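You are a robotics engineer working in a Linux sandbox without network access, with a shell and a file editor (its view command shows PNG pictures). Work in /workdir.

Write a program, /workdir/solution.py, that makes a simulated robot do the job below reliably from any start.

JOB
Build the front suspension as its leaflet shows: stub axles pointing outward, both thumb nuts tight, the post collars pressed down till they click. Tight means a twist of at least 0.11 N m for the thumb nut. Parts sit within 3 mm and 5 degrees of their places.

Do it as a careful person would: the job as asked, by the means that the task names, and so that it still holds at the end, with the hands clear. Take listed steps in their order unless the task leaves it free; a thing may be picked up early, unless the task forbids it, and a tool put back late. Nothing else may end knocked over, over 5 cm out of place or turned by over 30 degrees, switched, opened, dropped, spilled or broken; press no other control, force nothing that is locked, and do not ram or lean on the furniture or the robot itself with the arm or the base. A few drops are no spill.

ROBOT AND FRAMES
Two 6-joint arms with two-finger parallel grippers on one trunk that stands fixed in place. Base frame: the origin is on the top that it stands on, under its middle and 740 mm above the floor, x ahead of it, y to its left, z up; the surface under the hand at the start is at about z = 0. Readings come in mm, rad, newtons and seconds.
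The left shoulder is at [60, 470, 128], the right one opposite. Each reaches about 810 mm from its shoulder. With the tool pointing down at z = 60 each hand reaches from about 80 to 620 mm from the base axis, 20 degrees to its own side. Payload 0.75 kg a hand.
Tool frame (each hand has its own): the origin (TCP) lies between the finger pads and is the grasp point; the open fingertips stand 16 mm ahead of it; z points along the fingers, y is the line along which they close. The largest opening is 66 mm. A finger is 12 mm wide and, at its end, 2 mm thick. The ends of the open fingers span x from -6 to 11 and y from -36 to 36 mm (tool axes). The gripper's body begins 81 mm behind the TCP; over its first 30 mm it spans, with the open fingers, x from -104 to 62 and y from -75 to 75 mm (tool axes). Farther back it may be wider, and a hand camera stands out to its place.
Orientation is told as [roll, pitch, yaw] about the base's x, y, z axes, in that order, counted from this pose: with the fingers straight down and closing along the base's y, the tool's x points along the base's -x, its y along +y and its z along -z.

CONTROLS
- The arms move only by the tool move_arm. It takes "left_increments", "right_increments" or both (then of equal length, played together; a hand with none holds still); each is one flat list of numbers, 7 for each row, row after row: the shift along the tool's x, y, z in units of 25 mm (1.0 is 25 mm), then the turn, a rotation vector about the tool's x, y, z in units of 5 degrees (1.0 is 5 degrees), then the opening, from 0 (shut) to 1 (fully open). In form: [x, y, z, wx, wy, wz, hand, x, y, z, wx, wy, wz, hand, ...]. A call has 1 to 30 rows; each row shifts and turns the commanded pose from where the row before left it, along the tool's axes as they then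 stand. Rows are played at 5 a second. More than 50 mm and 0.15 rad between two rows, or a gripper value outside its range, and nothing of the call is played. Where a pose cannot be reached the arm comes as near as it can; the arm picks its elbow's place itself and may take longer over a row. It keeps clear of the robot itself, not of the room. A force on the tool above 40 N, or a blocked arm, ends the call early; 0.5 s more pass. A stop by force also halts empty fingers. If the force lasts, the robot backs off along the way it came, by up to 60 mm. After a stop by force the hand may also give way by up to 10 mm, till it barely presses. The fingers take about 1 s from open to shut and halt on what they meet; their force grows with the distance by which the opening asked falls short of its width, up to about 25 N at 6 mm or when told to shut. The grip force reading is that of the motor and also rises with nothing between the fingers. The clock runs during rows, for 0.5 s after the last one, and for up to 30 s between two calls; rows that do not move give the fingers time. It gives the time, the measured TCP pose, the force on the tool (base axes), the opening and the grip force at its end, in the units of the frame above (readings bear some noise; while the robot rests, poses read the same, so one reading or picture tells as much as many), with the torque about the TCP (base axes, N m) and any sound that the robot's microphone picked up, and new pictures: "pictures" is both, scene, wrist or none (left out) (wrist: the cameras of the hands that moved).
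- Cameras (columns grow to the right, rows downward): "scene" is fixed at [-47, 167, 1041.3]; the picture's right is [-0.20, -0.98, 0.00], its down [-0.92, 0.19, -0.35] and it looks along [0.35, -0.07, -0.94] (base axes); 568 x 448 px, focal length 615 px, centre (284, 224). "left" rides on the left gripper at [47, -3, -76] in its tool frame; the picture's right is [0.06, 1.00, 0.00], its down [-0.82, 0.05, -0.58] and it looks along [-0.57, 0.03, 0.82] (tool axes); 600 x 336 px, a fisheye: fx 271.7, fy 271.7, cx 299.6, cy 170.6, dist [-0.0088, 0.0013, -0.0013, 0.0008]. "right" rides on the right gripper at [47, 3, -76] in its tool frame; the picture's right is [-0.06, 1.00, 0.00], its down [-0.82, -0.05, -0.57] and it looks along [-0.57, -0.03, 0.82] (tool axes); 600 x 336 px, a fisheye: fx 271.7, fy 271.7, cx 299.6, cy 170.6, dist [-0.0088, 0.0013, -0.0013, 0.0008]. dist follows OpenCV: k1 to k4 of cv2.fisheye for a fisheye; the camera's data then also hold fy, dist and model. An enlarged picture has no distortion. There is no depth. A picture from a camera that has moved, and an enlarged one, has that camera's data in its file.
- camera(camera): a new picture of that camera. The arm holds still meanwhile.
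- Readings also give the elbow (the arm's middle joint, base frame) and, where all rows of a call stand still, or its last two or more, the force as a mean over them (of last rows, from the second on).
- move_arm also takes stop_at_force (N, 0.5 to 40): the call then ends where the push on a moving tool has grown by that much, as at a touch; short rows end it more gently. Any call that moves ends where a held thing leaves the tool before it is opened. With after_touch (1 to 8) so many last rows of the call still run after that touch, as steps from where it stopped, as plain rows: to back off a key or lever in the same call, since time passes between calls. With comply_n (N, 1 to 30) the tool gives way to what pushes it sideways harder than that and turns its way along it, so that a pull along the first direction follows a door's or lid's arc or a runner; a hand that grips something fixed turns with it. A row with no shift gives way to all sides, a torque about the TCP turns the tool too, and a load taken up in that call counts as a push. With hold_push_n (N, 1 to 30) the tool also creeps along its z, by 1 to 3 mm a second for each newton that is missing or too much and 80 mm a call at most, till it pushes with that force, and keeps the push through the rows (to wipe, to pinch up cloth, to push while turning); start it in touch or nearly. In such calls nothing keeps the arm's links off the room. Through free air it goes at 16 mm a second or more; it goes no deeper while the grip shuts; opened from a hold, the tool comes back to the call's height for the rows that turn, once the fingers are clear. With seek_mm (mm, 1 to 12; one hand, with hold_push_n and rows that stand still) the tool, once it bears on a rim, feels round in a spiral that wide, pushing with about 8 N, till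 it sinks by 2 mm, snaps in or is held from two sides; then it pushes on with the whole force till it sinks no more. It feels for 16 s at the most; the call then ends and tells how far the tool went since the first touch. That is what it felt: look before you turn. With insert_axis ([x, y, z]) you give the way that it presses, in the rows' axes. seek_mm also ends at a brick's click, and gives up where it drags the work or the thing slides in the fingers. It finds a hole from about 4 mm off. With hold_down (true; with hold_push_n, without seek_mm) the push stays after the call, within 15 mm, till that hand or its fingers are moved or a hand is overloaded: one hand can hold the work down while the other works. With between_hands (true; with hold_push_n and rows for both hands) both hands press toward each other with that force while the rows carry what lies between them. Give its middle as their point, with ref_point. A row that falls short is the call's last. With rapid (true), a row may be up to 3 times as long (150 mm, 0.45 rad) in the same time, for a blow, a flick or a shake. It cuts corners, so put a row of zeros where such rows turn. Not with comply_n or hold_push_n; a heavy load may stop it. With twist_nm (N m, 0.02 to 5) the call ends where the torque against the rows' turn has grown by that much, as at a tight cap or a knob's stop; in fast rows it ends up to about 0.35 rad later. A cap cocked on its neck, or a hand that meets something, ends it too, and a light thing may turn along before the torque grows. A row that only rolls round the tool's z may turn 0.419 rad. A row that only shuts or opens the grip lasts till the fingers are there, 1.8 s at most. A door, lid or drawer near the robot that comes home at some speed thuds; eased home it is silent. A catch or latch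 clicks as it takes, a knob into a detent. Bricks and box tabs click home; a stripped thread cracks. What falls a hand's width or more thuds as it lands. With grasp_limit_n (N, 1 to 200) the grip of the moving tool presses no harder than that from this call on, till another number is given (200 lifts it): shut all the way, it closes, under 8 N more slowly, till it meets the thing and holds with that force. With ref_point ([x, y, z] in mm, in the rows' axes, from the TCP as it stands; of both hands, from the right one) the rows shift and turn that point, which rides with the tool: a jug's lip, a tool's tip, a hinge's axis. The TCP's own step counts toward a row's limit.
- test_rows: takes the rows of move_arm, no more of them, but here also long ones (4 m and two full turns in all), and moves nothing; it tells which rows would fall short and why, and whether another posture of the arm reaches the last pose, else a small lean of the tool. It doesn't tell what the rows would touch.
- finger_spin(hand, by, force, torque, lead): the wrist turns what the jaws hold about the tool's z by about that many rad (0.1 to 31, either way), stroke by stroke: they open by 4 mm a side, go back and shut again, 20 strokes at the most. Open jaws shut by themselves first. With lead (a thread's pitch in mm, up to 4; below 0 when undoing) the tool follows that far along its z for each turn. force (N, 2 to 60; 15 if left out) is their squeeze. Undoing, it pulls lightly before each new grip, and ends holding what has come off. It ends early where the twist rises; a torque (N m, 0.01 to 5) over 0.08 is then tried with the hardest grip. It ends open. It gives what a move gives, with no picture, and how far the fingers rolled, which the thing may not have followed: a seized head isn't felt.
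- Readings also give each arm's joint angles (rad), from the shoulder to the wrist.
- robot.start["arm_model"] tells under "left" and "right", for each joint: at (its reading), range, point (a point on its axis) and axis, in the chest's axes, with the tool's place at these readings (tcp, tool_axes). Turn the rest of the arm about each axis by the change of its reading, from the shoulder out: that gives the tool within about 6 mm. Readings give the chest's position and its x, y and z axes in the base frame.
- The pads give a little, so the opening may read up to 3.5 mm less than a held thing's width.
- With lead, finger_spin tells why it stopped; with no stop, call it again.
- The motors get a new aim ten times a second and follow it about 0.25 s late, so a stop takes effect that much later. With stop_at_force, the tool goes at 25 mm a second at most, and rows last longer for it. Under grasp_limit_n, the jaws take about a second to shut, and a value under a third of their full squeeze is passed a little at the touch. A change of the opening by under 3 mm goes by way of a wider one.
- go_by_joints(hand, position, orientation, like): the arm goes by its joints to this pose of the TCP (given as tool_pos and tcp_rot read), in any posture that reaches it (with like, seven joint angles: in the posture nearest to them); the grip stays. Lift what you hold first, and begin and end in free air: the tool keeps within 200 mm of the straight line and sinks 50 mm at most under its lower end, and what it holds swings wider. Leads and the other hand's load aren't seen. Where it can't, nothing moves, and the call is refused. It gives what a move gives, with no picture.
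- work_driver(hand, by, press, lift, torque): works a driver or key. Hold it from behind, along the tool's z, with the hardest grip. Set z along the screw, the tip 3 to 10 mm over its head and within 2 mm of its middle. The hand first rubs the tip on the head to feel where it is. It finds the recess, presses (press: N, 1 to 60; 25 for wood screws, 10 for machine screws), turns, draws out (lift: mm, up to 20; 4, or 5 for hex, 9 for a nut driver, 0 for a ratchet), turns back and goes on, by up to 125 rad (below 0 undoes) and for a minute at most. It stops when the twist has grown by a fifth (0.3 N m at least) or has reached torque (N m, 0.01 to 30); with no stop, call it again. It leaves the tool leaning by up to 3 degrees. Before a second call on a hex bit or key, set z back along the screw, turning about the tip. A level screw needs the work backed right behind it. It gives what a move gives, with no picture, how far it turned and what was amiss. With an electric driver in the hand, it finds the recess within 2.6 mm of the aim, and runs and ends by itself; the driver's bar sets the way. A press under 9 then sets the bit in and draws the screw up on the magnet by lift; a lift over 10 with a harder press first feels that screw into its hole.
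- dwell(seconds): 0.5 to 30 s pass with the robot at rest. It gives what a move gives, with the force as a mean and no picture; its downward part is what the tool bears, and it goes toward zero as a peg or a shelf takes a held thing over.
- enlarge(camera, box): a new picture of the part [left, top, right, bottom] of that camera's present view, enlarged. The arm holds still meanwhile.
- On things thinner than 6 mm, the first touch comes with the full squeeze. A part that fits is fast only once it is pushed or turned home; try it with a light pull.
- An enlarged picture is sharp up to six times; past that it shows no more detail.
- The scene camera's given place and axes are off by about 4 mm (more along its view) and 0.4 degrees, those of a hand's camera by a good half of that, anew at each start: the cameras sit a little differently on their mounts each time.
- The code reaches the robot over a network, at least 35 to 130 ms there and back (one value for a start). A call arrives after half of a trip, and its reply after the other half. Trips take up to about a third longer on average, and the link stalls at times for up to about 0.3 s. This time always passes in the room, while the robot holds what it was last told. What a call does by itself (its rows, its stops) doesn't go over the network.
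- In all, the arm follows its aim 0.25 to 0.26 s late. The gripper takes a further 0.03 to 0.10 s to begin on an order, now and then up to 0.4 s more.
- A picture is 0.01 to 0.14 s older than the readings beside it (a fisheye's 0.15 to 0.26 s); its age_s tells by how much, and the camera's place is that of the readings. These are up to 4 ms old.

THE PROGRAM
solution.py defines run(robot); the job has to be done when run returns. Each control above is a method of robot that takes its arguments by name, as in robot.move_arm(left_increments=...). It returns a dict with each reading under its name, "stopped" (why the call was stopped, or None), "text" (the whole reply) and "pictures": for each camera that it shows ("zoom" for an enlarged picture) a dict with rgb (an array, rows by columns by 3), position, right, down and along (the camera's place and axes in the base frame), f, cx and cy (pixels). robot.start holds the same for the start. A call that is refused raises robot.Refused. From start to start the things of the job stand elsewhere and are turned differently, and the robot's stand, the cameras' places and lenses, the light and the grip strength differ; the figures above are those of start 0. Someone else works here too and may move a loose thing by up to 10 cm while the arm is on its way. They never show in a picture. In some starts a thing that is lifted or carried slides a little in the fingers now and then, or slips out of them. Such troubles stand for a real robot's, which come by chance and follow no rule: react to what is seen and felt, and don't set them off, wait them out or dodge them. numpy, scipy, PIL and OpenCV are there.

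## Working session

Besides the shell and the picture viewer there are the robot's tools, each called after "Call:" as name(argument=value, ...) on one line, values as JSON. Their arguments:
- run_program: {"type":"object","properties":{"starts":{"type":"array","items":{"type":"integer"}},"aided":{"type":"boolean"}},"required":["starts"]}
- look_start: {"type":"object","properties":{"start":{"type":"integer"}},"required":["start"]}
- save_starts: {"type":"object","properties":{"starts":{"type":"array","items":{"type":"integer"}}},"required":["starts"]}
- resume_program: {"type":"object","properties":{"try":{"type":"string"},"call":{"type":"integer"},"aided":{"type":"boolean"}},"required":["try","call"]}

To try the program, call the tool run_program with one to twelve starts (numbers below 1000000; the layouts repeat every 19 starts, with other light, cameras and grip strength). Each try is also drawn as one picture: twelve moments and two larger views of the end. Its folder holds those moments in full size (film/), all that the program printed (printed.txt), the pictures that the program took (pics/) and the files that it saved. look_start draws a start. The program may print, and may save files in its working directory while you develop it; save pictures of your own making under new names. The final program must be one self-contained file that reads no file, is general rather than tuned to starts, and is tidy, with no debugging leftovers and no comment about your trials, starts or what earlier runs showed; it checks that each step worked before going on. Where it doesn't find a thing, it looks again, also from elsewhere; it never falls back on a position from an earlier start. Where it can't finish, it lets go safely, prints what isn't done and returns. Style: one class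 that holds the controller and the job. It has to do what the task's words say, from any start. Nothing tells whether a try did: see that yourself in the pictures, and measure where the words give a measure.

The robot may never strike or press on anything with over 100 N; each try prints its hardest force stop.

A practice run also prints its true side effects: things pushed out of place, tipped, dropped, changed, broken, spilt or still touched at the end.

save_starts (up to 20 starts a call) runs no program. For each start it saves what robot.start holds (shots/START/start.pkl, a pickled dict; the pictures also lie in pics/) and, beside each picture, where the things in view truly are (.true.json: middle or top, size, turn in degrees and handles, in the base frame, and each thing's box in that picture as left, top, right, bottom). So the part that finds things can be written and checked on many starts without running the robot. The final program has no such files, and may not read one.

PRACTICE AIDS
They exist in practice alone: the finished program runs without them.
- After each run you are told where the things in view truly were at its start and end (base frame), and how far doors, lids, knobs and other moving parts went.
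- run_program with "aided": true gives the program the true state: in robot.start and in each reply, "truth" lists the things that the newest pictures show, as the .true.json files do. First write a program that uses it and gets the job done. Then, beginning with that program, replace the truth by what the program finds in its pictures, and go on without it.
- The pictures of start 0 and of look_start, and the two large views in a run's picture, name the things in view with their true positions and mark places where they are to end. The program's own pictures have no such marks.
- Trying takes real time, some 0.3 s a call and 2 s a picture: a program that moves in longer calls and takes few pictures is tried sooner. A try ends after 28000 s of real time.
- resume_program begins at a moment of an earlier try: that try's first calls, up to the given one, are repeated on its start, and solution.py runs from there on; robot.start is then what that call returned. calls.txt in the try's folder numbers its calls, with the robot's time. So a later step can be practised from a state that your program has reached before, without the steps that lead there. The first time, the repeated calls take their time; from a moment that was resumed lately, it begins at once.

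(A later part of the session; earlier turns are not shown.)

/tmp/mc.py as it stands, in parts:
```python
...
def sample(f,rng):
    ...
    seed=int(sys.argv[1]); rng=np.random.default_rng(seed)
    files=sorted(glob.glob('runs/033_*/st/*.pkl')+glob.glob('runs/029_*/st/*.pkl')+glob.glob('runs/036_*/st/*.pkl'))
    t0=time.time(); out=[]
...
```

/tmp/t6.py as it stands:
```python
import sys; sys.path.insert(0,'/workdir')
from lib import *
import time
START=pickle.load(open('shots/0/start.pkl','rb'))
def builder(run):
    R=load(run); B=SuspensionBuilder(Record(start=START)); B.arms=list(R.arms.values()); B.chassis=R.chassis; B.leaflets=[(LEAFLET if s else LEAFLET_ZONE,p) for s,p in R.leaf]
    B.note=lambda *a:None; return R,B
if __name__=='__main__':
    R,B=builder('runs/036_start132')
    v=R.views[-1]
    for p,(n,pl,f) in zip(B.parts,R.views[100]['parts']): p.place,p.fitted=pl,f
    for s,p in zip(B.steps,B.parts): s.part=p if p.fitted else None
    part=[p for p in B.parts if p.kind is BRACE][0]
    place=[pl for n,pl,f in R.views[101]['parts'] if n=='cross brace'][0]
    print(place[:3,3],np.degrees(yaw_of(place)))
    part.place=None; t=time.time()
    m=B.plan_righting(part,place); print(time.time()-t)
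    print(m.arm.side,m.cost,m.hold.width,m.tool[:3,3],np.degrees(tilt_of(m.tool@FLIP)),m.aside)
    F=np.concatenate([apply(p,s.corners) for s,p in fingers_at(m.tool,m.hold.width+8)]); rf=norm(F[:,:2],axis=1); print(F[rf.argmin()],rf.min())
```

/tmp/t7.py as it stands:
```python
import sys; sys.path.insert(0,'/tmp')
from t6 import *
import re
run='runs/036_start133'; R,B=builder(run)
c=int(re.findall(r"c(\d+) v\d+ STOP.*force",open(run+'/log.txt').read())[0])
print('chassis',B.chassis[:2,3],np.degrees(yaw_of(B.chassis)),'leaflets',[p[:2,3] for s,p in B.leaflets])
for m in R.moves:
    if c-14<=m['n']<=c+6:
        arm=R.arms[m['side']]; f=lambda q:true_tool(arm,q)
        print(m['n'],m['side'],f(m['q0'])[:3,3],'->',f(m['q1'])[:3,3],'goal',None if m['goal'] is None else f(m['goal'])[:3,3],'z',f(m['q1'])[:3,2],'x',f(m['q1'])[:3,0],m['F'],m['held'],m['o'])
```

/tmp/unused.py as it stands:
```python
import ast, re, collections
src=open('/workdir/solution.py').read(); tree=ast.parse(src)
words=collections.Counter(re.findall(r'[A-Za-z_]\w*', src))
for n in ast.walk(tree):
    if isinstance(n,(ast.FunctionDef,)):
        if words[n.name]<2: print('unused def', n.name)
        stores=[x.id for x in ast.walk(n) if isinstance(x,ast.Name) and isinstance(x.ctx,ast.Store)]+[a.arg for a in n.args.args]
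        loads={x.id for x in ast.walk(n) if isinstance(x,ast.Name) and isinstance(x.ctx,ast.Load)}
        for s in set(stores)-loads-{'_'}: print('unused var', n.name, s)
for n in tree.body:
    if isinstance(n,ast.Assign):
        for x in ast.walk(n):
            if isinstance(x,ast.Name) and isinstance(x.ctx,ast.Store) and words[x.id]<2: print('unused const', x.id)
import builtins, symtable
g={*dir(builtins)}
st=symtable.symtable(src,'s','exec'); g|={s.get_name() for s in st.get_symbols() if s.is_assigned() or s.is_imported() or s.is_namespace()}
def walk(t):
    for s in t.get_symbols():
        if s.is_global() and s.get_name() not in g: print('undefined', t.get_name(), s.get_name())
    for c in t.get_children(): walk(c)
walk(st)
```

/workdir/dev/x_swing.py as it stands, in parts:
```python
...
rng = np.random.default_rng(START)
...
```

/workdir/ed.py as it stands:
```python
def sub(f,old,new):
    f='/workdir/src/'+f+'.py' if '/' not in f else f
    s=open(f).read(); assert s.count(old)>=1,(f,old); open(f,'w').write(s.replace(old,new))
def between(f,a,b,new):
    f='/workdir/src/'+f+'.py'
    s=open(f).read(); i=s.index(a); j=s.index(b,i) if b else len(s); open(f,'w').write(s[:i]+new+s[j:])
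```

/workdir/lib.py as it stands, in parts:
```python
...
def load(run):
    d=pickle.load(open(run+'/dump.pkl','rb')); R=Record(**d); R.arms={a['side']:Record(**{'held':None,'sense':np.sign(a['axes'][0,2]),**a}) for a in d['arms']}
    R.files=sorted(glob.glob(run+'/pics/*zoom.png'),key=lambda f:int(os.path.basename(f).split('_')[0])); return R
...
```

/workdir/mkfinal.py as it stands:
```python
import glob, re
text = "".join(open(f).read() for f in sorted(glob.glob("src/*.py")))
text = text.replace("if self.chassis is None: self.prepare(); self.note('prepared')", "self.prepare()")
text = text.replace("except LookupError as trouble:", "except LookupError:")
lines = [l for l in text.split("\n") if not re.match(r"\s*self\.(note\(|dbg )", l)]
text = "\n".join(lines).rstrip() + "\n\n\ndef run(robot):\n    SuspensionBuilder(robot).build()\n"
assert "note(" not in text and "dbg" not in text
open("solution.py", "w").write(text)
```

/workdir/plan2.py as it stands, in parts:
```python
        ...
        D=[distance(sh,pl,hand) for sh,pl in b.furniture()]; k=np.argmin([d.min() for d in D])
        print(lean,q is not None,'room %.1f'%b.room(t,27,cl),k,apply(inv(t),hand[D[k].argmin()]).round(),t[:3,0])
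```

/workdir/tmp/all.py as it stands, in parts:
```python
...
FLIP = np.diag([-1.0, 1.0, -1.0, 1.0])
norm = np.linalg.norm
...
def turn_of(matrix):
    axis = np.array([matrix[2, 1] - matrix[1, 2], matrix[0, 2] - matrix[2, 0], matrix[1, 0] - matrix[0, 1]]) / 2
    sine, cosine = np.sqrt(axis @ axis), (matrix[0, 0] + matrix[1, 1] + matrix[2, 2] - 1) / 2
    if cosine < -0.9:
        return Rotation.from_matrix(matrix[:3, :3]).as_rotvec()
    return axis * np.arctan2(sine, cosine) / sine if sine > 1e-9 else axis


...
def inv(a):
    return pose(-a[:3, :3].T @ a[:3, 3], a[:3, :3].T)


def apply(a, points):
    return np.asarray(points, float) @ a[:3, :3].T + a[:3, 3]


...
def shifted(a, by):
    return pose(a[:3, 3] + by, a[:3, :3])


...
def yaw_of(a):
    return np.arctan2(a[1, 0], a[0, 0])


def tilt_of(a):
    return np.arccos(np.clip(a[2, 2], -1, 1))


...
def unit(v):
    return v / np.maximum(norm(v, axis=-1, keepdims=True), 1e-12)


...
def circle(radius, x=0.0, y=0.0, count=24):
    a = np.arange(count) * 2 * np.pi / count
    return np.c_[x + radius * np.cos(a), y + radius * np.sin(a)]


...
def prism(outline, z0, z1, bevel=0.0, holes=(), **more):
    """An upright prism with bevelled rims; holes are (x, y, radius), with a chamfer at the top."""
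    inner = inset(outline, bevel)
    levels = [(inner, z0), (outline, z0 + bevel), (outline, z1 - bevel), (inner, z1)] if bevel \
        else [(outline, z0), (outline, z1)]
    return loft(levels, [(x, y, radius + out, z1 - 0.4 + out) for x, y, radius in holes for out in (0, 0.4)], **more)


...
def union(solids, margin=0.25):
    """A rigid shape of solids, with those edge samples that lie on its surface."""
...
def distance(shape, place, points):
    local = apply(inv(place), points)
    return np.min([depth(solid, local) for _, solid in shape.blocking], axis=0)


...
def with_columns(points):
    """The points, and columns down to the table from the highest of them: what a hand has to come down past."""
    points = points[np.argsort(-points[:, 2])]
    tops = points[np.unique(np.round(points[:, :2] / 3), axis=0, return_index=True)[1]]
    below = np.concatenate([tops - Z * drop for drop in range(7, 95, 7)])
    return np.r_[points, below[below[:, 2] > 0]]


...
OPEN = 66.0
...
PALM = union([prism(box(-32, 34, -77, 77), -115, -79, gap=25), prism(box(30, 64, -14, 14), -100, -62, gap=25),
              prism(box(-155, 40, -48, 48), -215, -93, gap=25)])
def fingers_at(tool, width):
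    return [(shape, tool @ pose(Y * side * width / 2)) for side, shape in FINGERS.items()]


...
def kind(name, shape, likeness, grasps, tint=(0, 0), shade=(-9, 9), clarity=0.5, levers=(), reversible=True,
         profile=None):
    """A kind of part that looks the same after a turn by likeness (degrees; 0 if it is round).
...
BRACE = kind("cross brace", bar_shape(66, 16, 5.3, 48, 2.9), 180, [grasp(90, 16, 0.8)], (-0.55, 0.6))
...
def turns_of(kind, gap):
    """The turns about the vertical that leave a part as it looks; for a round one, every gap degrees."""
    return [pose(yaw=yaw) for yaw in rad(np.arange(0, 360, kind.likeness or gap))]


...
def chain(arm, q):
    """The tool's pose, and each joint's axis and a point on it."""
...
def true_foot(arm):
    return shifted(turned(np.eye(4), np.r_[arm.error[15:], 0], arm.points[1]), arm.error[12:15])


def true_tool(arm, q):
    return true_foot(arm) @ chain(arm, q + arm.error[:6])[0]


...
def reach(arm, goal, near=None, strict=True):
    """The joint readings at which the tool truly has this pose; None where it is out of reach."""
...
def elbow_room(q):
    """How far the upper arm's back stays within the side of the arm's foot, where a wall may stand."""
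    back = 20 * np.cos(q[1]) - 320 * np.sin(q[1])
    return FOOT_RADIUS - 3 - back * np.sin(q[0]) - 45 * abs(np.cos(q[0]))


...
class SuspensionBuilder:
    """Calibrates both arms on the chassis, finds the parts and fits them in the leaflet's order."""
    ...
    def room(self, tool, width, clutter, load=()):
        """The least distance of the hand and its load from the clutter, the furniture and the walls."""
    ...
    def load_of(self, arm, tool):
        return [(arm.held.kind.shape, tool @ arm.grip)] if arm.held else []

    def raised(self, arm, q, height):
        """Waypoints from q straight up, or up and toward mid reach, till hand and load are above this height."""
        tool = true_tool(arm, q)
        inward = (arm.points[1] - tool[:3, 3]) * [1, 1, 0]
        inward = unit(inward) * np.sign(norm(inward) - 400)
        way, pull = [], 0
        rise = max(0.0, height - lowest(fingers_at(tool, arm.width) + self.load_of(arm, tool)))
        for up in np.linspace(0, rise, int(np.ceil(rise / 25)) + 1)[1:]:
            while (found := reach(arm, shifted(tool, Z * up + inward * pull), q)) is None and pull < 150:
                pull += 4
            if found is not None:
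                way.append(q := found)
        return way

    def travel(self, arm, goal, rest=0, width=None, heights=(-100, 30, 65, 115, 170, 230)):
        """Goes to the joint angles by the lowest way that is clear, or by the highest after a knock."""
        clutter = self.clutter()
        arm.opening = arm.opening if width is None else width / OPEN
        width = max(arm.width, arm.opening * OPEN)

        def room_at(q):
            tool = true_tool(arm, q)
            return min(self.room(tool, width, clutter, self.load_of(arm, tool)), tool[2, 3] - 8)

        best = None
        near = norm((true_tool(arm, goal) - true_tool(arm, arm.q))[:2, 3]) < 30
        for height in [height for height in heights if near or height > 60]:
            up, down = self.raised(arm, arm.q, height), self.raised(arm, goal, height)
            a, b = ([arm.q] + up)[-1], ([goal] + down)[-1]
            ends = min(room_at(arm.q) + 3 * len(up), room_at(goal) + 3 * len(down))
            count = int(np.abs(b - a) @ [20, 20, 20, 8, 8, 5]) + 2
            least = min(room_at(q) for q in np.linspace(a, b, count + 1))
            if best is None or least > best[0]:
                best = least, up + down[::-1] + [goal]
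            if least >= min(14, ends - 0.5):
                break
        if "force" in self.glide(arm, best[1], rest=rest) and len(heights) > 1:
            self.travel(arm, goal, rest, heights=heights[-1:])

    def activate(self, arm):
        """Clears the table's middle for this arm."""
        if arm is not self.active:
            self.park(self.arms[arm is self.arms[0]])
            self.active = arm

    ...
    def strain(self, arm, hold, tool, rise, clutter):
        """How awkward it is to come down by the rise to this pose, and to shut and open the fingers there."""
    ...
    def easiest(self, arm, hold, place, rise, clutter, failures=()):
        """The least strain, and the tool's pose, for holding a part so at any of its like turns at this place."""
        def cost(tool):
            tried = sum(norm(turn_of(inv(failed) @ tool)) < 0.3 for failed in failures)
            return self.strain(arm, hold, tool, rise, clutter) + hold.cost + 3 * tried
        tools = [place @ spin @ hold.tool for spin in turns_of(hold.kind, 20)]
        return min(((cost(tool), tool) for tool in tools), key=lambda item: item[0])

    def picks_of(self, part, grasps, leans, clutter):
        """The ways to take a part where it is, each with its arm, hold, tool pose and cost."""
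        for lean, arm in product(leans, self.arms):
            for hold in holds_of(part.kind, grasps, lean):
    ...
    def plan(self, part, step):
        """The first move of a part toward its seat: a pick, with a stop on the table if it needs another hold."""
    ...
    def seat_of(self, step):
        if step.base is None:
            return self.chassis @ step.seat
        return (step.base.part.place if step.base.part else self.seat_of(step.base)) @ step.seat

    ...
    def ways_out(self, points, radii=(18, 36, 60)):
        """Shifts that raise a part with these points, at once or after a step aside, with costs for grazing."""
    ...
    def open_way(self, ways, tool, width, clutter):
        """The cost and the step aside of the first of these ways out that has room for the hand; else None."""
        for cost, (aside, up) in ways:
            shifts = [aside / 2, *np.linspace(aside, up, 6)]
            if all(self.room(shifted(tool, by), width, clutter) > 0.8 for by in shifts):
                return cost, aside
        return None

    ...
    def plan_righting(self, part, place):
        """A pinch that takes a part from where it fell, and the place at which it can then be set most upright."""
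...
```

```bash
cd /workdir && export OMP_NUM_THREADS=1 && cat >> /tmp/t7.py <<'E'
arm=R.arms['left']; m=[m for m in R.moves if m['n']==869][0]; print(m['q0'],arm.limits.T,elbow_room(m['q0']))
T=true_tool(arm,m['q0'])
for up in (0,10,25,50,100):
    q=reach(arm,shifted(T,Z*up),m['q0'],strict=False); g=inv(true_foot(arm))@shifted(T,Z*up); print(up,q,norm(g[:3,3]-200*g[:3,2]-arm.points[1]),reach(arm,shifted(T,Z*up),m['q0']) is not None)
# how often were there empty lifts in all dev runs
n=0;tot=0
for run in sorted(glob.glob('runs/029_*')+glob.glob('runs/033_*')+glob.glob('runs/036_*')):
    try: R=load(run)
    except Exception: continue
    for m in R.moves:
        arm=R.arms[m['side']]; tot+=1
        q=m['q1']; bad=not((q>arm.limits[:,0])&(q<arm.limits[:,1])).all() or q[4]<=0.25 or elbow_room(q)<=0
        if bad and m['o'].get('speed',40)<=15 and true_tool(arm,q)[2,3]<110: n+=1; print(run[5:],m['n'],q,round(elbow_room(q)),m['goal'] is None,m['o'],true_tool(arm,q)[:3,3].round())
print(n,tot)
E
python /tmp/t7.py | tail -n +13 | cut -c1-220 | awk 'NR<8 || /True/ || NR%6==0' | head -70; python /tmp/t7.py | tail -1
```

```text
[ 0.98  0.93  0.78 -0.03  1.29 -3.04] [[-3.01 -1.78  0.45 -3.01 -1.79 -3.01]
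 [ 3.01  1.18  3.07  3.01  2.16  3.01]] 269.2549422864749
0 [ 0.98  0.93  0.78 -0.03  1.29 -3.04] 579.9468559208601 False
10 [ 0.98  0.92  0.76 -0.03  1.32 -3.04] 581.6038127692997 False
25 [ 0.98  0.91  0.73 -0.02  1.36 -3.04] 584.4013638166238 False
50 [ 0.98  0.91  0.66 -0.02  1.44 -3.04] 589.8826598307232 False
100 [ 0.98  0.97  0.36 -0.02  1.67 -3.05] 603.8085367444274 False
029_start66 235 [ 1.1   0.98  0.42  0.09  1.64 -0.46] 298 False {'speed': 8, 'rest': 2, 'free': True} [319. -68.  98.]
029_start66 236 [ 1.1   0.98  0.42  0.09  1.64 -0.46] 298 False {'speed': 8, 'rest': 2, 'free': True} [319. -68.  98.]
029_start66 237 [ 1.1   0.99  0.41  0.08  1.66 -0.46] 299 False {'speed': 8, 'rest': 2, 'free': True} [320. -66.  98.]
029_start66 238 [ 1.1   1.    0.4   0.09  1.64 -0.46] 301 False {'speed': 8, 'rest': 2, 'free': True} [321. -70.  94.]
033_start111 119 [ 0.89 -0.2   2.45  0.04  0.86  1.12] 0 False {'speed': 12, 'rest': 3} [206. 289.  43.]
036_start133 869 [ 0.98  0.93  0.78 -0.03  1.29 -3.04] 269 True {'speed': 12, 'rest': 3} [408. -15.  21.]
036_start135 1147 [ 0.93  1.01  0.45  0.15  1.68 -1.57] 274 False {'speed': 15, 'rest': 2} [386.  18.  75.]
19 16171
```

```bash
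cd /workdir && export OMP_NUM_THREADS=1 && cp -r src old/src_036 && python - <<'E'
from ed import *
sub('g_hold','''        """The least strain, and the tool's pose, for holding a part so at any of its like turns at this place."""
        def cost(tool):
            tried = sum(norm(turn_of(inv(failed) @ tool)) < 0.3 for failed in failures)
            return self.strain(arm, hold, tool, rise, clutter) + hold.cost + 3 * tried
''','''        """The least strain, and the tool's pose, for holding a part so at any of its like turns at this place.

        An attitude that has failed counts as harder, and a pose that has failed twice is given up.
        """
        def cost(tool):
            alike = [failed for failed in failures if norm(turn_of(inv(failed) @ tool)) < 0.3]
            if sum(norm((failed - tool)[:3, 3]) < 12 for failed in alike) > 1:
                return np.inf
            return self.strain(arm, hold, tool, rise, clutter) + hold.cost + 3 * len(alike)
''')
sub('e_ctl','''        tool = true_tool(arm, q)
        inward = (arm.points[1]''','''        q = np.r_[q[:5], np.clip(q[5], *arm.limits[5] + [0.02, -0.02])]
        tool = true_tool(arm, q)
        inward = (arm.points[1]''')
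E
cat > /tmp/t8.py <<'E'
import sys; sys.path.insert(0,'/tmp')
from t6 import *
R,B=builder('runs/036_start132')
for p,(n,pl,f) in zip(B.parts,R.views[101]['parts']): p.place,p.fitted=pl,f
for s,p in zip(B.steps,B.parts): s.part=p if p.fitted else None
part=[p for p in B.parts if p.kind is BRACE][0]; step=[s for s in B.steps if s.kind is BRACE][0]; place=part.place
def rep(m):
    q=reach(m.arm,m.tool); T=chain(m.arm,q)[0]
    F=np.concatenate([apply(p,s.corners) for s,p in fingers_at(T,m.hold.width+m.hold.slack)])
    disc=union([prism(circle(48),0,25)])
    print(m.arm.side,round(m.cost,1),m.tool[:3,3],round(np.degrees(tilt_of(m.tool@FLIP))),'disc',distance(disc,np.eye(4),F).min().round(),'palm r',norm(apply(T,PALM.point)[:,:2],axis=1).min().round())
for k in range(4):
    m=B.plan(part,step)
    if m is None: print('no plan'); break
    rep(m); part.failures.append(m.tool)
part.place=None
for k in range(4):
    m=B.plan_righting(part,place)
    if m is None: print('no pinch'); break
    rep(m); part.failures+= [m.tool]*2
R,B=builder('runs/036_start133'); arm=R.arms['left']; m=[m for m in R.moves if m['n']==869][0]
print([true_tool(arm,q)[:3,3] for q in B.raised(arm,m['q0'],115)])
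E
python /tmp/t8.py
```

```text
left 4.7 [ 46.72 -71.13  18.38] 42 disc 9.0 palm r 25.0
left 7.7 [ 46.72 -71.13  18.38] 42 disc 9.0 palm r 25.0
no plan
left 5.6 [ 64.72 -68.    19.53] 30 disc 22.0 palm r 25.0
left 7.5 [ 27.87 -74.4   19.22] 45 disc 6.0 palm r 25.0
left 11.6 [ 49.86 -70.58  19.57] 45 disc 11.0 palm r 25.0
left 11.6 [ 64.72 -68.    19.53] 30 disc 22.0 palm r 25.0
[array([407.6 , -14.42,  42.94]), array([407.6 , -14.42,  65.08]), array([407.6 , -14.42,  87.21]), array([407.6 , -14.42, 109.35]), array([402.93,  -7.92, 131.49])]
```

```bash
cd /workdir && export OMP_NUM_THREADS=1 && cat > /tmp/mc2.py <<'E'
import sys; sys.path.insert(0,'/tmp')
from mc import *
def check(B,arm,goal,tag,info,**k):
    got=[]
    def glide(arm,way,**o): got.extend([arm.q]+list(way)); arm.q=way[-1]; return ''
    B.glide=glide; B.travel(arm,goal,**k); cl=B.clutter(); arm.width=arm.opening*OPEN
    rooms=[]
    for a,b in zip(got,got[1:]):
        for q in np.linspace(a,b,int(np.abs(b-a)@[40,40,40,16,16,8])+3):
            T=true_tool(arm,q); rooms.append((B.room(T,arm.width,cl,B.load_of(arm,T)),T[:3,3],elbow_room(q)))
    r=min(rooms,key=lambda r:r[0]); e=min(r[2] for r in rooms)
    if r[0]<min(0.5,rooms[0][0]-.2,rooms[-1][0]-.2) or e<-8: print(tag,info,'room %.1f'%r[0],r[1].round(),'ends %.1f %.1f'%(rooms[0][0],rooms[-1][0]),'elbow %.0f'%e,flush=True); return 1
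    return 0
seed=int(sys.argv[1]); rng=np.random.default_rng(seed)
files=sorted(glob.glob('runs/033_*/st/*.pkl')+glob.glob('runs/029_*/st/*.pkl')+glob.glob('runs/036_*/st/*.pkl'))
t0=time.time(); n=bad=0
while time.time()-t0<float(sys.argv[2]):
    f=files[rng.integers(len(files))]
    try: s=sample(f,rng)
    except Exception as e: continue
    if not s: continue
    B,step,part,place=s; part.place=place
    m=B.plan(part,step)
    if m is None: continue
    n+=1; arm=m.arm; info=(f[5:],part.kind.name,place[:2,3].round(),round(np.degrees(yaw_of(place))),arm.side,round(m.cost,1))
    part.place=m.tool@inv(m.hold.tool)
    try:
        bad+=check(B,arm,B.raised(arm,reach(arm,m.tool),part.kind.height+35)[-1],'TO',info,width=min(OPEN,m.hold.width+30))
    except Exception as e: print('EXC',info,repr(e)); continue
    tool=shifted(m.tool,np.r_[rng.uniform(-2,2,2),0]); part.place=tool@inv(m.hold.tool)
    arm.q=reach(arm,tool,reach(arm,m.tool),strict=False); arm.held=part; arm.grip=inv(m.hold.tool); arm.width=m.hold.width; arm.opening=0
    pts=apply(part.place,part.kind.shape.cloud[::2])
    if B.ways_out(pts,())[0][0]>0.5:
        way=B.open_way(B.ways_out(pts),tool,arm.width,B.clutter())
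        if way: arm.q=reach(arm,shifted(tool,way[1]),arm.q,strict=False)
        else: print('NOWAY',info)
    up=B.raised(arm,arm.q,25)
    if not up: print('NOLIFT',info,arm.q); 
    else: arm.q=up[-1]
    arm.opening=arm.width/OPEN
    if m.stop is None:
        clutter=with_columns(B.clutter()); seat=B.seat_of(step)
        spin=min(turns_of(part.kind,10),key=lambda spin:B.strain(arm,m.hold,seat@spin@m.hold.tool,Z*(step.entry+6),clutter))
        tool=seat@spin@inv(arm.grip)
        goal=reach(arm,shifted(tool,Z*(step.entry+12)-10*unit(tool[:3,0]*[1,1,0])))
        if goal is None: goal=reach(arm,shifted(tool,Z*(step.entry+9)),strict=False)
    else: goal=B.raised(arm,reach(arm,m.stop,strict=False),15)[-1]
    bad+=check(B,arm,goal,'CARRY',info)
print(n,bad)
E
python /tmp/mc2.py 3 200 > /tmp/mc1.txt 2>&1 & python /tmp/mc2.py 4 200 > /tmp/mc2.txt 2>&1; wait; cat /tmp/mc1.txt /tmp/mc2.txt | cut -c1-220
```

```text
TO ('029_start66/st/692.pkl', 'foam bumper', array([531., 411.]), -126, 'left', np.float64(1.0)) room -1.3 [498. 405. 118.] ends 50.0 20.5 elbow 21
TO ('033_start100/st/237.pkl', 'left steering block', array([ 19., 177.]), -63, 'left', np.float64(0.0)) room -20.5 [ 73.  86. 214.] ends 18.1 50.0 elbow 6
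CARRY ('033_start100/st/237.pkl', 'left steering block', array([ 19., 177.]), -63, 'left', np.float64(0.0)) room -19.4 [127.  99. 266.] ends 50.0 13.0 elbow 1
CARRY ('029_start66/st/564.pkl', 'thumb nut', array([  95., -127.]), 169, 'right', np.float64(0.0)) room -20.4 [132. -86. 202.] ends 20.2 12.9 elbow 54
CARRY ('033_start111/st/205.pkl', 'lower wishbone', array([-40., 194.]), 165, 'left', np.float64(0.0)) room -15.5 [ 49.  75. 289.] ends 50.0 12.9 elbow 0
151 5
CARRY ('033_start101/st/253.pkl', 'lower wishbone', array([  49., -181.]), -31, 'right', np.float64(0.0)) room -19.2 [  68. -142.  165.] ends 38.8 12.9 elbow 12
CARRY ('036_start122/st/177.pkl', 'riser block', array([ -50., -239.]), -132, 'right', np.float64(0.0)) room -10.0 [ 67. -67. 118.] ends 50.0 12.9 elbow 2
TO ('029_start73/st/189.pkl', 'lower wishbone', array([ 79., 250.]), 54, 'left', np.float64(0.8)) room 32.4 [ 78. 231.  96.] ends 50.0 32.4 elbow -11
CARRY ('029_start73/st/189.pkl', 'lower wishbone', array([ 79., 250.]), 54, 'left', np.float64(0.8)) room -10.9 [ 97. 168. 125.] ends 38.5 12.9 elbow 1
CARRY ('036_start126/st/188.pkl', 'lower wishbone', array([ 20., -83.]), -132, 'right', np.float64(2.5)) room -18.6 [ 40. -54. 113.] ends -1.1 12.9 elbow 90
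TO ('033_start107/st/678.pkl', 'thumb nut', array([  7., -94.]), 163, 'left', np.float64(4.1)) room -5.9 [ 10. -88.  85.] ends 14.8 1.6 elbow 160
TO ('029_start75/st/196.pkl', 'lower wishbone', array([  6., 274.]), 144, 'left', np.float64(1.7)) room 50.0 [337. 391. 208.] ends 50.0 50.0 elbow -12
TO ('033_start111/st/139.pkl', 'lower wishbone', array([  39., -216.]), -89, 'right', np.float64(0.0)) room 30.2 [  48. -208.   99.] ends 50.0 34.0 elbow -10
CARRY ('033_start111/st/139.pkl', 'lower wishbone', array([  39., -216.]), -89, 'right', np.float64(0.0)) room -15.8 [  49. -149.  164.] ends 18.6 12.9 elbow 0
CARRY ('033_start101/st/253.pkl', 'lower wishbone', array([103., -43.]), -116, 'left', np.float64(2.0)) room -18.0 [137. -24. 102.] ends 10.1 22.0 elbow 229
TO ('036_start132/st/202.pkl', 'lower wishbone', array([-45., 270.]), 165, 'left', np.float64(1.7)) room 23.0 [ 94. 210. 133.] ends 50.0 50.0 elbow -11
CARRY ('036_start132/st/202.pkl', 'lower wishbone', array([-45., 270.]), 165, 'left', np.float64(1.7)) room -20.2 [  5.  78. 226.] ends 50.0 12.9 elbow 0
CARRY ('033_start111/st/233.pkl', 'left steering block', array([221., 432.]), 123, 'left', np.float64(0.0)) room 7.8 [223. 432.  70.] ends 7.8 13.0 elbow -8
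169 13
```

```bash
cd /workdir && export OMP_NUM_THREADS=1 && cat runs/0[23]*/log.txt | grep "out of reach" | grep -v "robot's body" | cut -c1-200 | head; python - <<'E'
from ed import *
between('e_ctl','    def travel(self','    def activate(self','''    def plan_way(self, arm, goal, heights, bend):
        """The lowest clear way to the joint angles, else the roomiest, and how much room it lacks.

        A bend of 1 turns the waist before the other joints, one of -1 after them.
        """
        clutter, width = self.clutter(), max(arm.width, arm.opening * OPEN)

        def room_at(q):
            tool = true_tool(arm, q)
            return min(self.room(tool, width, clutter, self.load_of(arm, tool)), tool[2, 3] - 8)

        ways = []
        near = norm((true_tool(arm, goal) - true_tool(arm, arm.q))[:2, 3]) < 30
        for height in [height for height in heights if near or height > 60]:
            up, down = self.raised(arm, arm.q, height), self.raised(arm, goal, height)
            a, b = ([arm.q] + up)[-1], ([goal] + down)[-1]
            corner = (a + b + bend * (b - a) * [1, -1, -1, -1, -1, -1]) / 2
            count = int(np.abs(b - a) @ [10, 10, 10, 4, 4, 2.5] * (1 + abs(bend))) + 2
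            least = min(room_at(q) for q in np.r_[np.linspace(a, corner, count), np.linspace(corner, b, count)[1:]])
            ways.append((up + [corner] + down[::-1] + [goal], 14 - least))
            if least >= min(14, room_at(arm.q) + 3 * len(up) - 0.5, room_at(goal) + 3 * len(down) - 0.5):
                return ways[-1][0], 0
        return min(ways, key=lambda way: way[1])

    def travel(self, arm, goal, rest=0, width=None, heights=(-100, 30, 65, 115, 170, 230)):
        """Goes to the joint angles by the lowest way that is clear, or by the highest if that one is stopped."""
        arm.opening = arm.opening if width is None else width / OPEN
        way, lack = self.plan_way(arm, goal, heights, 0)
        for bend in (1, -1):
            if lack > 4 and (other := self.plan_way(arm, goal, heights, bend))[1] < lack - 4:
                way, lack = other
        stop = self.glide(arm, way, rest=rest)
        short = norm((true_tool(arm, goal) - true_tool(arm, arm.q))[:3, 3])
        if ("force" in stop or stop and short > 60) and len(heights) > 1:
            self.travel(arm, goal, rest, heights=heights[-1:])

''')
s=open('/tmp/mc2.py').read()
s=s.replace("def check(B,arm,goal,tag,info,**k):\n    got=[]","def check(B,arm,goal,tag,info,**k):\n    got=[]; tried=[]\n    def pw(*a): r=SuspensionBuilder.plan_way(B,*a); tried.append(round(r[1])); return r\n    B.plan_way=pw")
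s=s.replace("    r=min(rooms","    if len(tried)>1: print('  bends',tag,info,tried)\n    r=min(rooms").replace("e<-8","e<-14")
open('/tmp/mc2.py','w').write(s)
E
python /tmp/mc2.py 3 220 > /tmp/mc1.txt 2>&1 & python /tmp/mc2.py 4 220 > /tmp/mc2.txt 2>&1; wait; cat /tmp/mc1.txt /tmp/mc2.txt | cut -c1-220
```

```text
  32   6 c11 v1 STOP move_arm None ['left hand out of reach, approached as far as the arm can: row 19 (row 19: joint 6 at its end (1 is at the shoulder); short by 2.0 mm and 0.07 rad)']
  36   6 c15 v2 STOP move_arm None ['left hand out of reach, approached as far as the arm can: row 1 (row 1: joint 6 at its end (1 is at the shoulder); short by 5.0 mm and 0.052 rad)']
  39   7 c19 v3 STOP move_arm None ['left hand out of reach, approached as far as the arm can: row 1 (row 1: joint 6 at its end (1 is at the shoulder); short by 10.0 mm and 0.07 rad)']
  43   7 c23 v4 STOP move_arm None ['left hand out of reach, approached as far as the arm can: row 1 (row 1: joint 6 at its end (1 is at the shoulder); short by 12.0 mm and 0.07 rad)']
  46   8 c27 v5 STOP move_arm None ['left hand out of reach, approached as far as the arm can: row 1 (row 1: joint 6 at its end (1 is at the shoulder); short by 9.0 mm and 0.07 rad)']
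  50   8 c31 v6 STOP move_arm None ['left hand out of reach, approached as far as the arm can: row 1 (row 1: joint 6 at its end (1 is at the shoulder); short by 7.0 mm and 0.052 rad)']
  53   9 c35 v7 STOP move_arm None ['left hand out of reach, approached as far as the arm can: row 1 (row 1: joint 6 at its end (1 is at the shoulder); short by 5.0 mm and 0.07 rad)']
  57  10 c39 v8 STOP move_arm None ['left hand out of reach, approached as far as the arm can: row 1 (row 1: joint 6 at its end (1 is at the shoulder); short by 7.0 mm and 0.052 rad)']
  60  10 c43 v9 STOP move_arm None ['left hand out of reach, approached as far as the arm can: row 1 (row 1: joint 6 at its end (1 is at the shoulder); short by 9.0 mm and 0.07 rad)']
  64  10 c47 v10 STOP move_arm None ['left hand out of reach, approached as far as the arm can: row 1 (row 1: joint 6 at its end (1 is at the shoulder); short by 8.0 mm and 0.052 rad)']
  bends TO ('033_start106/st/260.pkl', 'left steering block', array([227., 478.]), -106, 'left', np.float64(0.7)) [9, 88, 9]
  bends CARRY ('033_start106/st/260.pkl', 'left steering block', array([227., 478.]), -106, 'left', np.float64(0.7)) [10, 10, 94]
  bends TO ('033_start107/st/678.pkl', 'thumb nut', array([  23., -117.]), 117, 'left', np.float64(1.3)) [9, 34, 9]
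  bends CARRY ('033_start107/st/678.pkl', 'thumb nut', array([  23., -117.]), 117, 'left', np.float64(1.3)) [9, 9, 33]
  bends CARRY ('029_start59/st/403.pkl', 'upper wishbone', array([346., 472.]), 167, 'left', np.float64(0.0)) [4, 4, 6]
  bends TO ('029_start66/st/692.pkl', 'foam bumper', array([531., 411.]), -126, 'left', np.float64(1.0)) [15, 36, 0]
  bends TO ('036_start131/st/776.pkl', 'foam bumper', array([540., 478.]), -89, 'left', np.float64(0.0)) [8, 8, 8]
  bends CARRY ('036_start131/st/776.pkl', 'foam bumper', array([540., 478.]), -89, 'left', np.float64(0.0)) [7, 7, 92]
  bends TO ('033_start100/st/237.pkl', 'left steering block', array([ 19., 177.]), -63, 'left', np.float64(0.0)) [32, 35, 0]
  bends CARRY ('033_start100/st/237.pkl', 'left steering block', array([ 19., 177.]), -63, 'left', np.float64(0.0)) [32, 0]
  bends CARRY ('029_start66/st/564.pkl', 'thumb nut', array([  95., -127.]), 169, 'right', np.float64(0.0)) [34, 0]
  bends CARRY ('033_start111/st/205.pkl', 'lower wishbone', array([-40., 194.]), 165, 'left', np.float64(0.0)) [29, 0]
  bends TO ('029_start62/st/193.pkl', 'left steering block', array([ 44., 108.]), 62, 'left', np.float64(2.6)) [30, 35, 0]
158 0
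  bends CARRY ('033_start101/st/253.pkl', 'lower wishbone', array([  49., -181.]), -31, 'right', np.float64(0.0)) [31, 0]
  bends CARRY ('036_start122/st/177.pkl', 'riser block', array([ -50., -239.]), -132, 'right', np.float64(0.0)) [24, 0]
  bends CARRY ('029_start73/st/189.pkl', 'lower wishbone', array([ 79., 250.]), 54, 'left', np.float64(0.8)) [25, 0]
  bends CARRY ('036_start126/st/188.pkl', 'lower wishbone', array([ 20., -83.]), -132, 'right', np.float64(2.5)) [33, 15, 33]
  bends TO ('033_start107/st/678.pkl', 'thumb nut', array([  7., -94.]), 163, 'left', np.float64(4.1)) [12, 34, 12]
TO ('033_start107/st/678.pkl', 'thumb nut', array([  7., -94.]), 163, 'left', np.float64(4.1)) room -5.9 [ 10. -88.  85.] ends 14.8 1.6 elbow 160
  bends CARRY ('033_start107/st/678.pkl', 'thumb nut', array([  7., -94.]), 163, 'left', np.float64(4.1)) [8, 8, 27]
  bends TO ('036_start120/st/247.pkl', 'left steering block', array([347., 398.]), -117, 'left', np.float64(1.4)) [7, 10, 1]
  bends TO ('036_start134/st/318.pkl', 'kingpin spring', array([416., 392.]), 71, 'left', np.float64(0.0)) [6, 6, 6]
  bends CARRY ('036_start134/st/318.pkl', 'kingpin spring', array([416., 392.]), 71, 'left', np.float64(0.0)) [6, 6, 6]
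  bends CARRY ('036_start120/st/553.pkl', 'cross brace', array([  95., -177.]), -65, 'right', np.float64(0.8)) [6, 0]
  bends TO ('036_start122/st/565.pkl', 'thumb nut', array([  7., 114.]), -180, 'right', np.float64(0.7)) [5, 33, 3]
  bends CARRY ('036_start122/st/565.pkl', 'thumb nut', array([  7., 114.]), -180, 'right', np.float64(0.7)) [4, 4, 31]
  bends CARRY ('033_start111/st/139.pkl', 'lower wishbone', array([  39., -216.]), -89, 'right', np.float64(0.0)) [30, 0]
  bends TO ('036_start122/st/106.pkl', 'riser block', array([141., 169.]), 44, 'left', np.float64(0.0)) [7, 0]
  bends CARRY ('033_start101/st/253.pkl', 'lower wishbone', array([103., -43.]), -116, 'left', np.float64(2.0)) [27, 26, 29]
CARRY ('033_start101/st/253.pkl', 'lower wishbone', array([103., -43.]), -116, 'left', np.float64(2.0)) room -17.1 [129. -18. 267.] ends 10.1 22.0 elbow 224
  bends CARRY ('036_start132/st/202.pkl', 'lower wishbone', array([-45., 270.]), 165, 'left', np.float64(1.7)) [33, 2]
  bends TO ('033_start111/st/233.pkl', 'left steering block', array([221., 432.]), 123, 'left', np.float64(0.0)) [8, 11, 8]
  bends CARRY ('033_start111/st/233.pkl', 'left steering block', array([221., 432.]), 123, 'left', np.float64(0.0)) [6, 6, 6]
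171 2
```

```bash
cd /workdir && export OMP_NUM_THREADS=1 && grep -l "at its end" runs/*/log.txt | tr '\n' ' '; echo; diff -r old/src_036 src; python mkfinal.py && python -m py_compile solution.py && rm -rf __pycache__; awk 'length>120 {print FILENAME": "FNR}' solution.py; python /tmp/unused.py; wc -l solution.py; grep -n "note\|dbg\|open(\|pickle" solution.py; cat mock.py | head -60
```

```text
runs/028_start49/log.txt runs/028_start50/log.txt runs/028_start52/log.txt runs/028_start58/log.txt runs/028_start64/log.txt 
diff -r old/src_036/e_ctl.py src/e_ctl.py
184a185
>         q = np.r_[q[:5], np.clip(q[5], *arm.limits[5] + [0.02, -0.02])]
197,201c198,203
<     def travel(self, arm, goal, rest=0, width=None, heights=(-100, 30, 65, 115, 170, 230)):
<         """Goes to the joint angles by the lowest way that is clear, or by the highest after a knock."""
<         clutter = self.clutter()
<         arm.opening = arm.opening if width is None else width / OPEN
<         width = max(arm.width, arm.opening * OPEN)
---
>     def plan_way(self, arm, goal, heights, bend):
>         """The lowest clear way to the joint angles, else the roomiest, and how much room it lacks.
> 
>         A bend of 1 turns the waist before the other joints, one of -1 after them.
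>         """
>         clutter, width = self.clutter(), max(arm.width, arm.opening * OPEN)
207c209
<         best = None
---
>         ways = []
212,219c214,231
<             ends = min(room_at(arm.q) + 3 * len(up), room_at(goal) + 3 * len(down))
<             count = int(np.abs(b - a) @ [20, 20, 20, 8, 8, 5]) + 2
<             least = min(room_at(q) for q in np.linspace(a, b, count + 1))
<             if best is None or least > best[0]:
<                 best = least, up + down[::-1] + [goal]
<             if least >= min(14, ends - 0.5):
<                 break
<         if "force" in self.glide(arm, best[1], rest=rest) and len(heights) > 1:
---
>             corner = (a + b + bend * (b - a) * [1, -1, -1, -1, -1, -1]) / 2
>             count = int(np.abs(b - a) @ [10, 10, 10, 4, 4, 2.5] * (1 + abs(bend))) + 2
>             least = min(room_at(q) for q in np.r_[np.linspace(a, corner, count), np.linspace(corner, b, count)[1:]])
>             ways.append((up + [corner] + down[::-1] + [goal], 14 - least))
>             if least >= min(14, room_at(arm.q) + 3 * len(up) - 0.5, room_at(goal) + 3 * len(down) - 0.5):
>                 return ways[-1][0], 0
>         return min(ways, key=lambda way: way[1])
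> 
>     def travel(self, arm, goal, rest=0, width=None, heights=(-100, 30, 65, 115, 170, 230)):
>         """Goes to the joint angles by the lowest way that is clear, or by the highest if that one is stopped."""
>         arm.opening = arm.opening if width is None else width / OPEN
>         way, lack = self.plan_way(arm, goal, heights, 0)
>         for bend in (1, -1):
>             if lack > 4 and (other := self.plan_way(arm, goal, heights, bend))[1] < lack - 4:
>                 way, lack = other
>         stop = self.glide(arm, way, rest=rest)
>         short = norm((true_tool(arm, goal) - true_tool(arm, arm.q))[:3, 3])
>         if ("force" in stop or stop and short > 60) and len(heights) > 1:
diff -r old/src_036/g_hold.py src/g_hold.py
14c14,17
<         """The least strain, and the tool's pose, for holding a part so at any of its like turns at this place."""
---
>         """The least strain, and the tool's pose, for holding a part so at any of its like turns at this place.
> 
>         An attitude that has failed counts as harder, and a pose that has failed twice is given up.
>         """
16,17c19,22
<             tried = sum(norm(turn_of(inv(failed) @ tool)) < 0.3 for failed in failures)
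<             return self.strain(arm, hold, tool, rise, clutter) + hold.cost + 3 * tried
---
>             alike = [failed for failed in failures if norm(turn_of(inv(failed) @ tool)) < 0.3]
>             if sum(norm((failed - tool)[:3, 3]) < 12 for failed in alike) > 1:
>                 return np.inf
>             return self.strain(arm, hold, tool, rise, clutter) + hold.cost + 3 * len(alike)
unused def __init__
unused var split self
unused var load_of self
unused var viewpoint self
unused var heading self
2016 solution.py
from dr import *
import sys,time
res={**pickle.load(open('tmp/mo0.pkl','rb')),**pickle.load(open('tmp/mo1.pkl','rb'))}
for n,c in enumerate(sorted(cases(),key=lambda c:c.kind.name)):
    if res.get(c.name) is None or c.name not in sys.argv[1:]: continue
    B=builder(c); place=res[c.name]
    part=next(p for p in B.parts if p.kind is c.kind and p.place is None)
    m=B.plan_righting(part,place); part.place=place
    log=[]
    def play(arm,commands,**o):
        for q in commands:
            arm.command=q; arm.q=q.copy(); t=true_tool(arm,q)
            arm.width=max(arm.opening*OPEN,m.hold.width if arm is m.arm else 0)
        log.append((arm.side[0],len(commands),np.round(t[:3,3]).astype(int).tolist(),round(np.degrees(tilt_of(t@FLIP))),round(arm.width)))
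        return ''
    for a in B.arms: a.band=np.zeros((2,6))+[[-1e-5],[1e-5]]
    B.play=play; B.sight_grip=lambda arm:None; B.reply={'left_gripper_force':0,'right_gripper_force':0}
    print(c.name,c.kind.name,B.set_right(part,m)); print(log)
```

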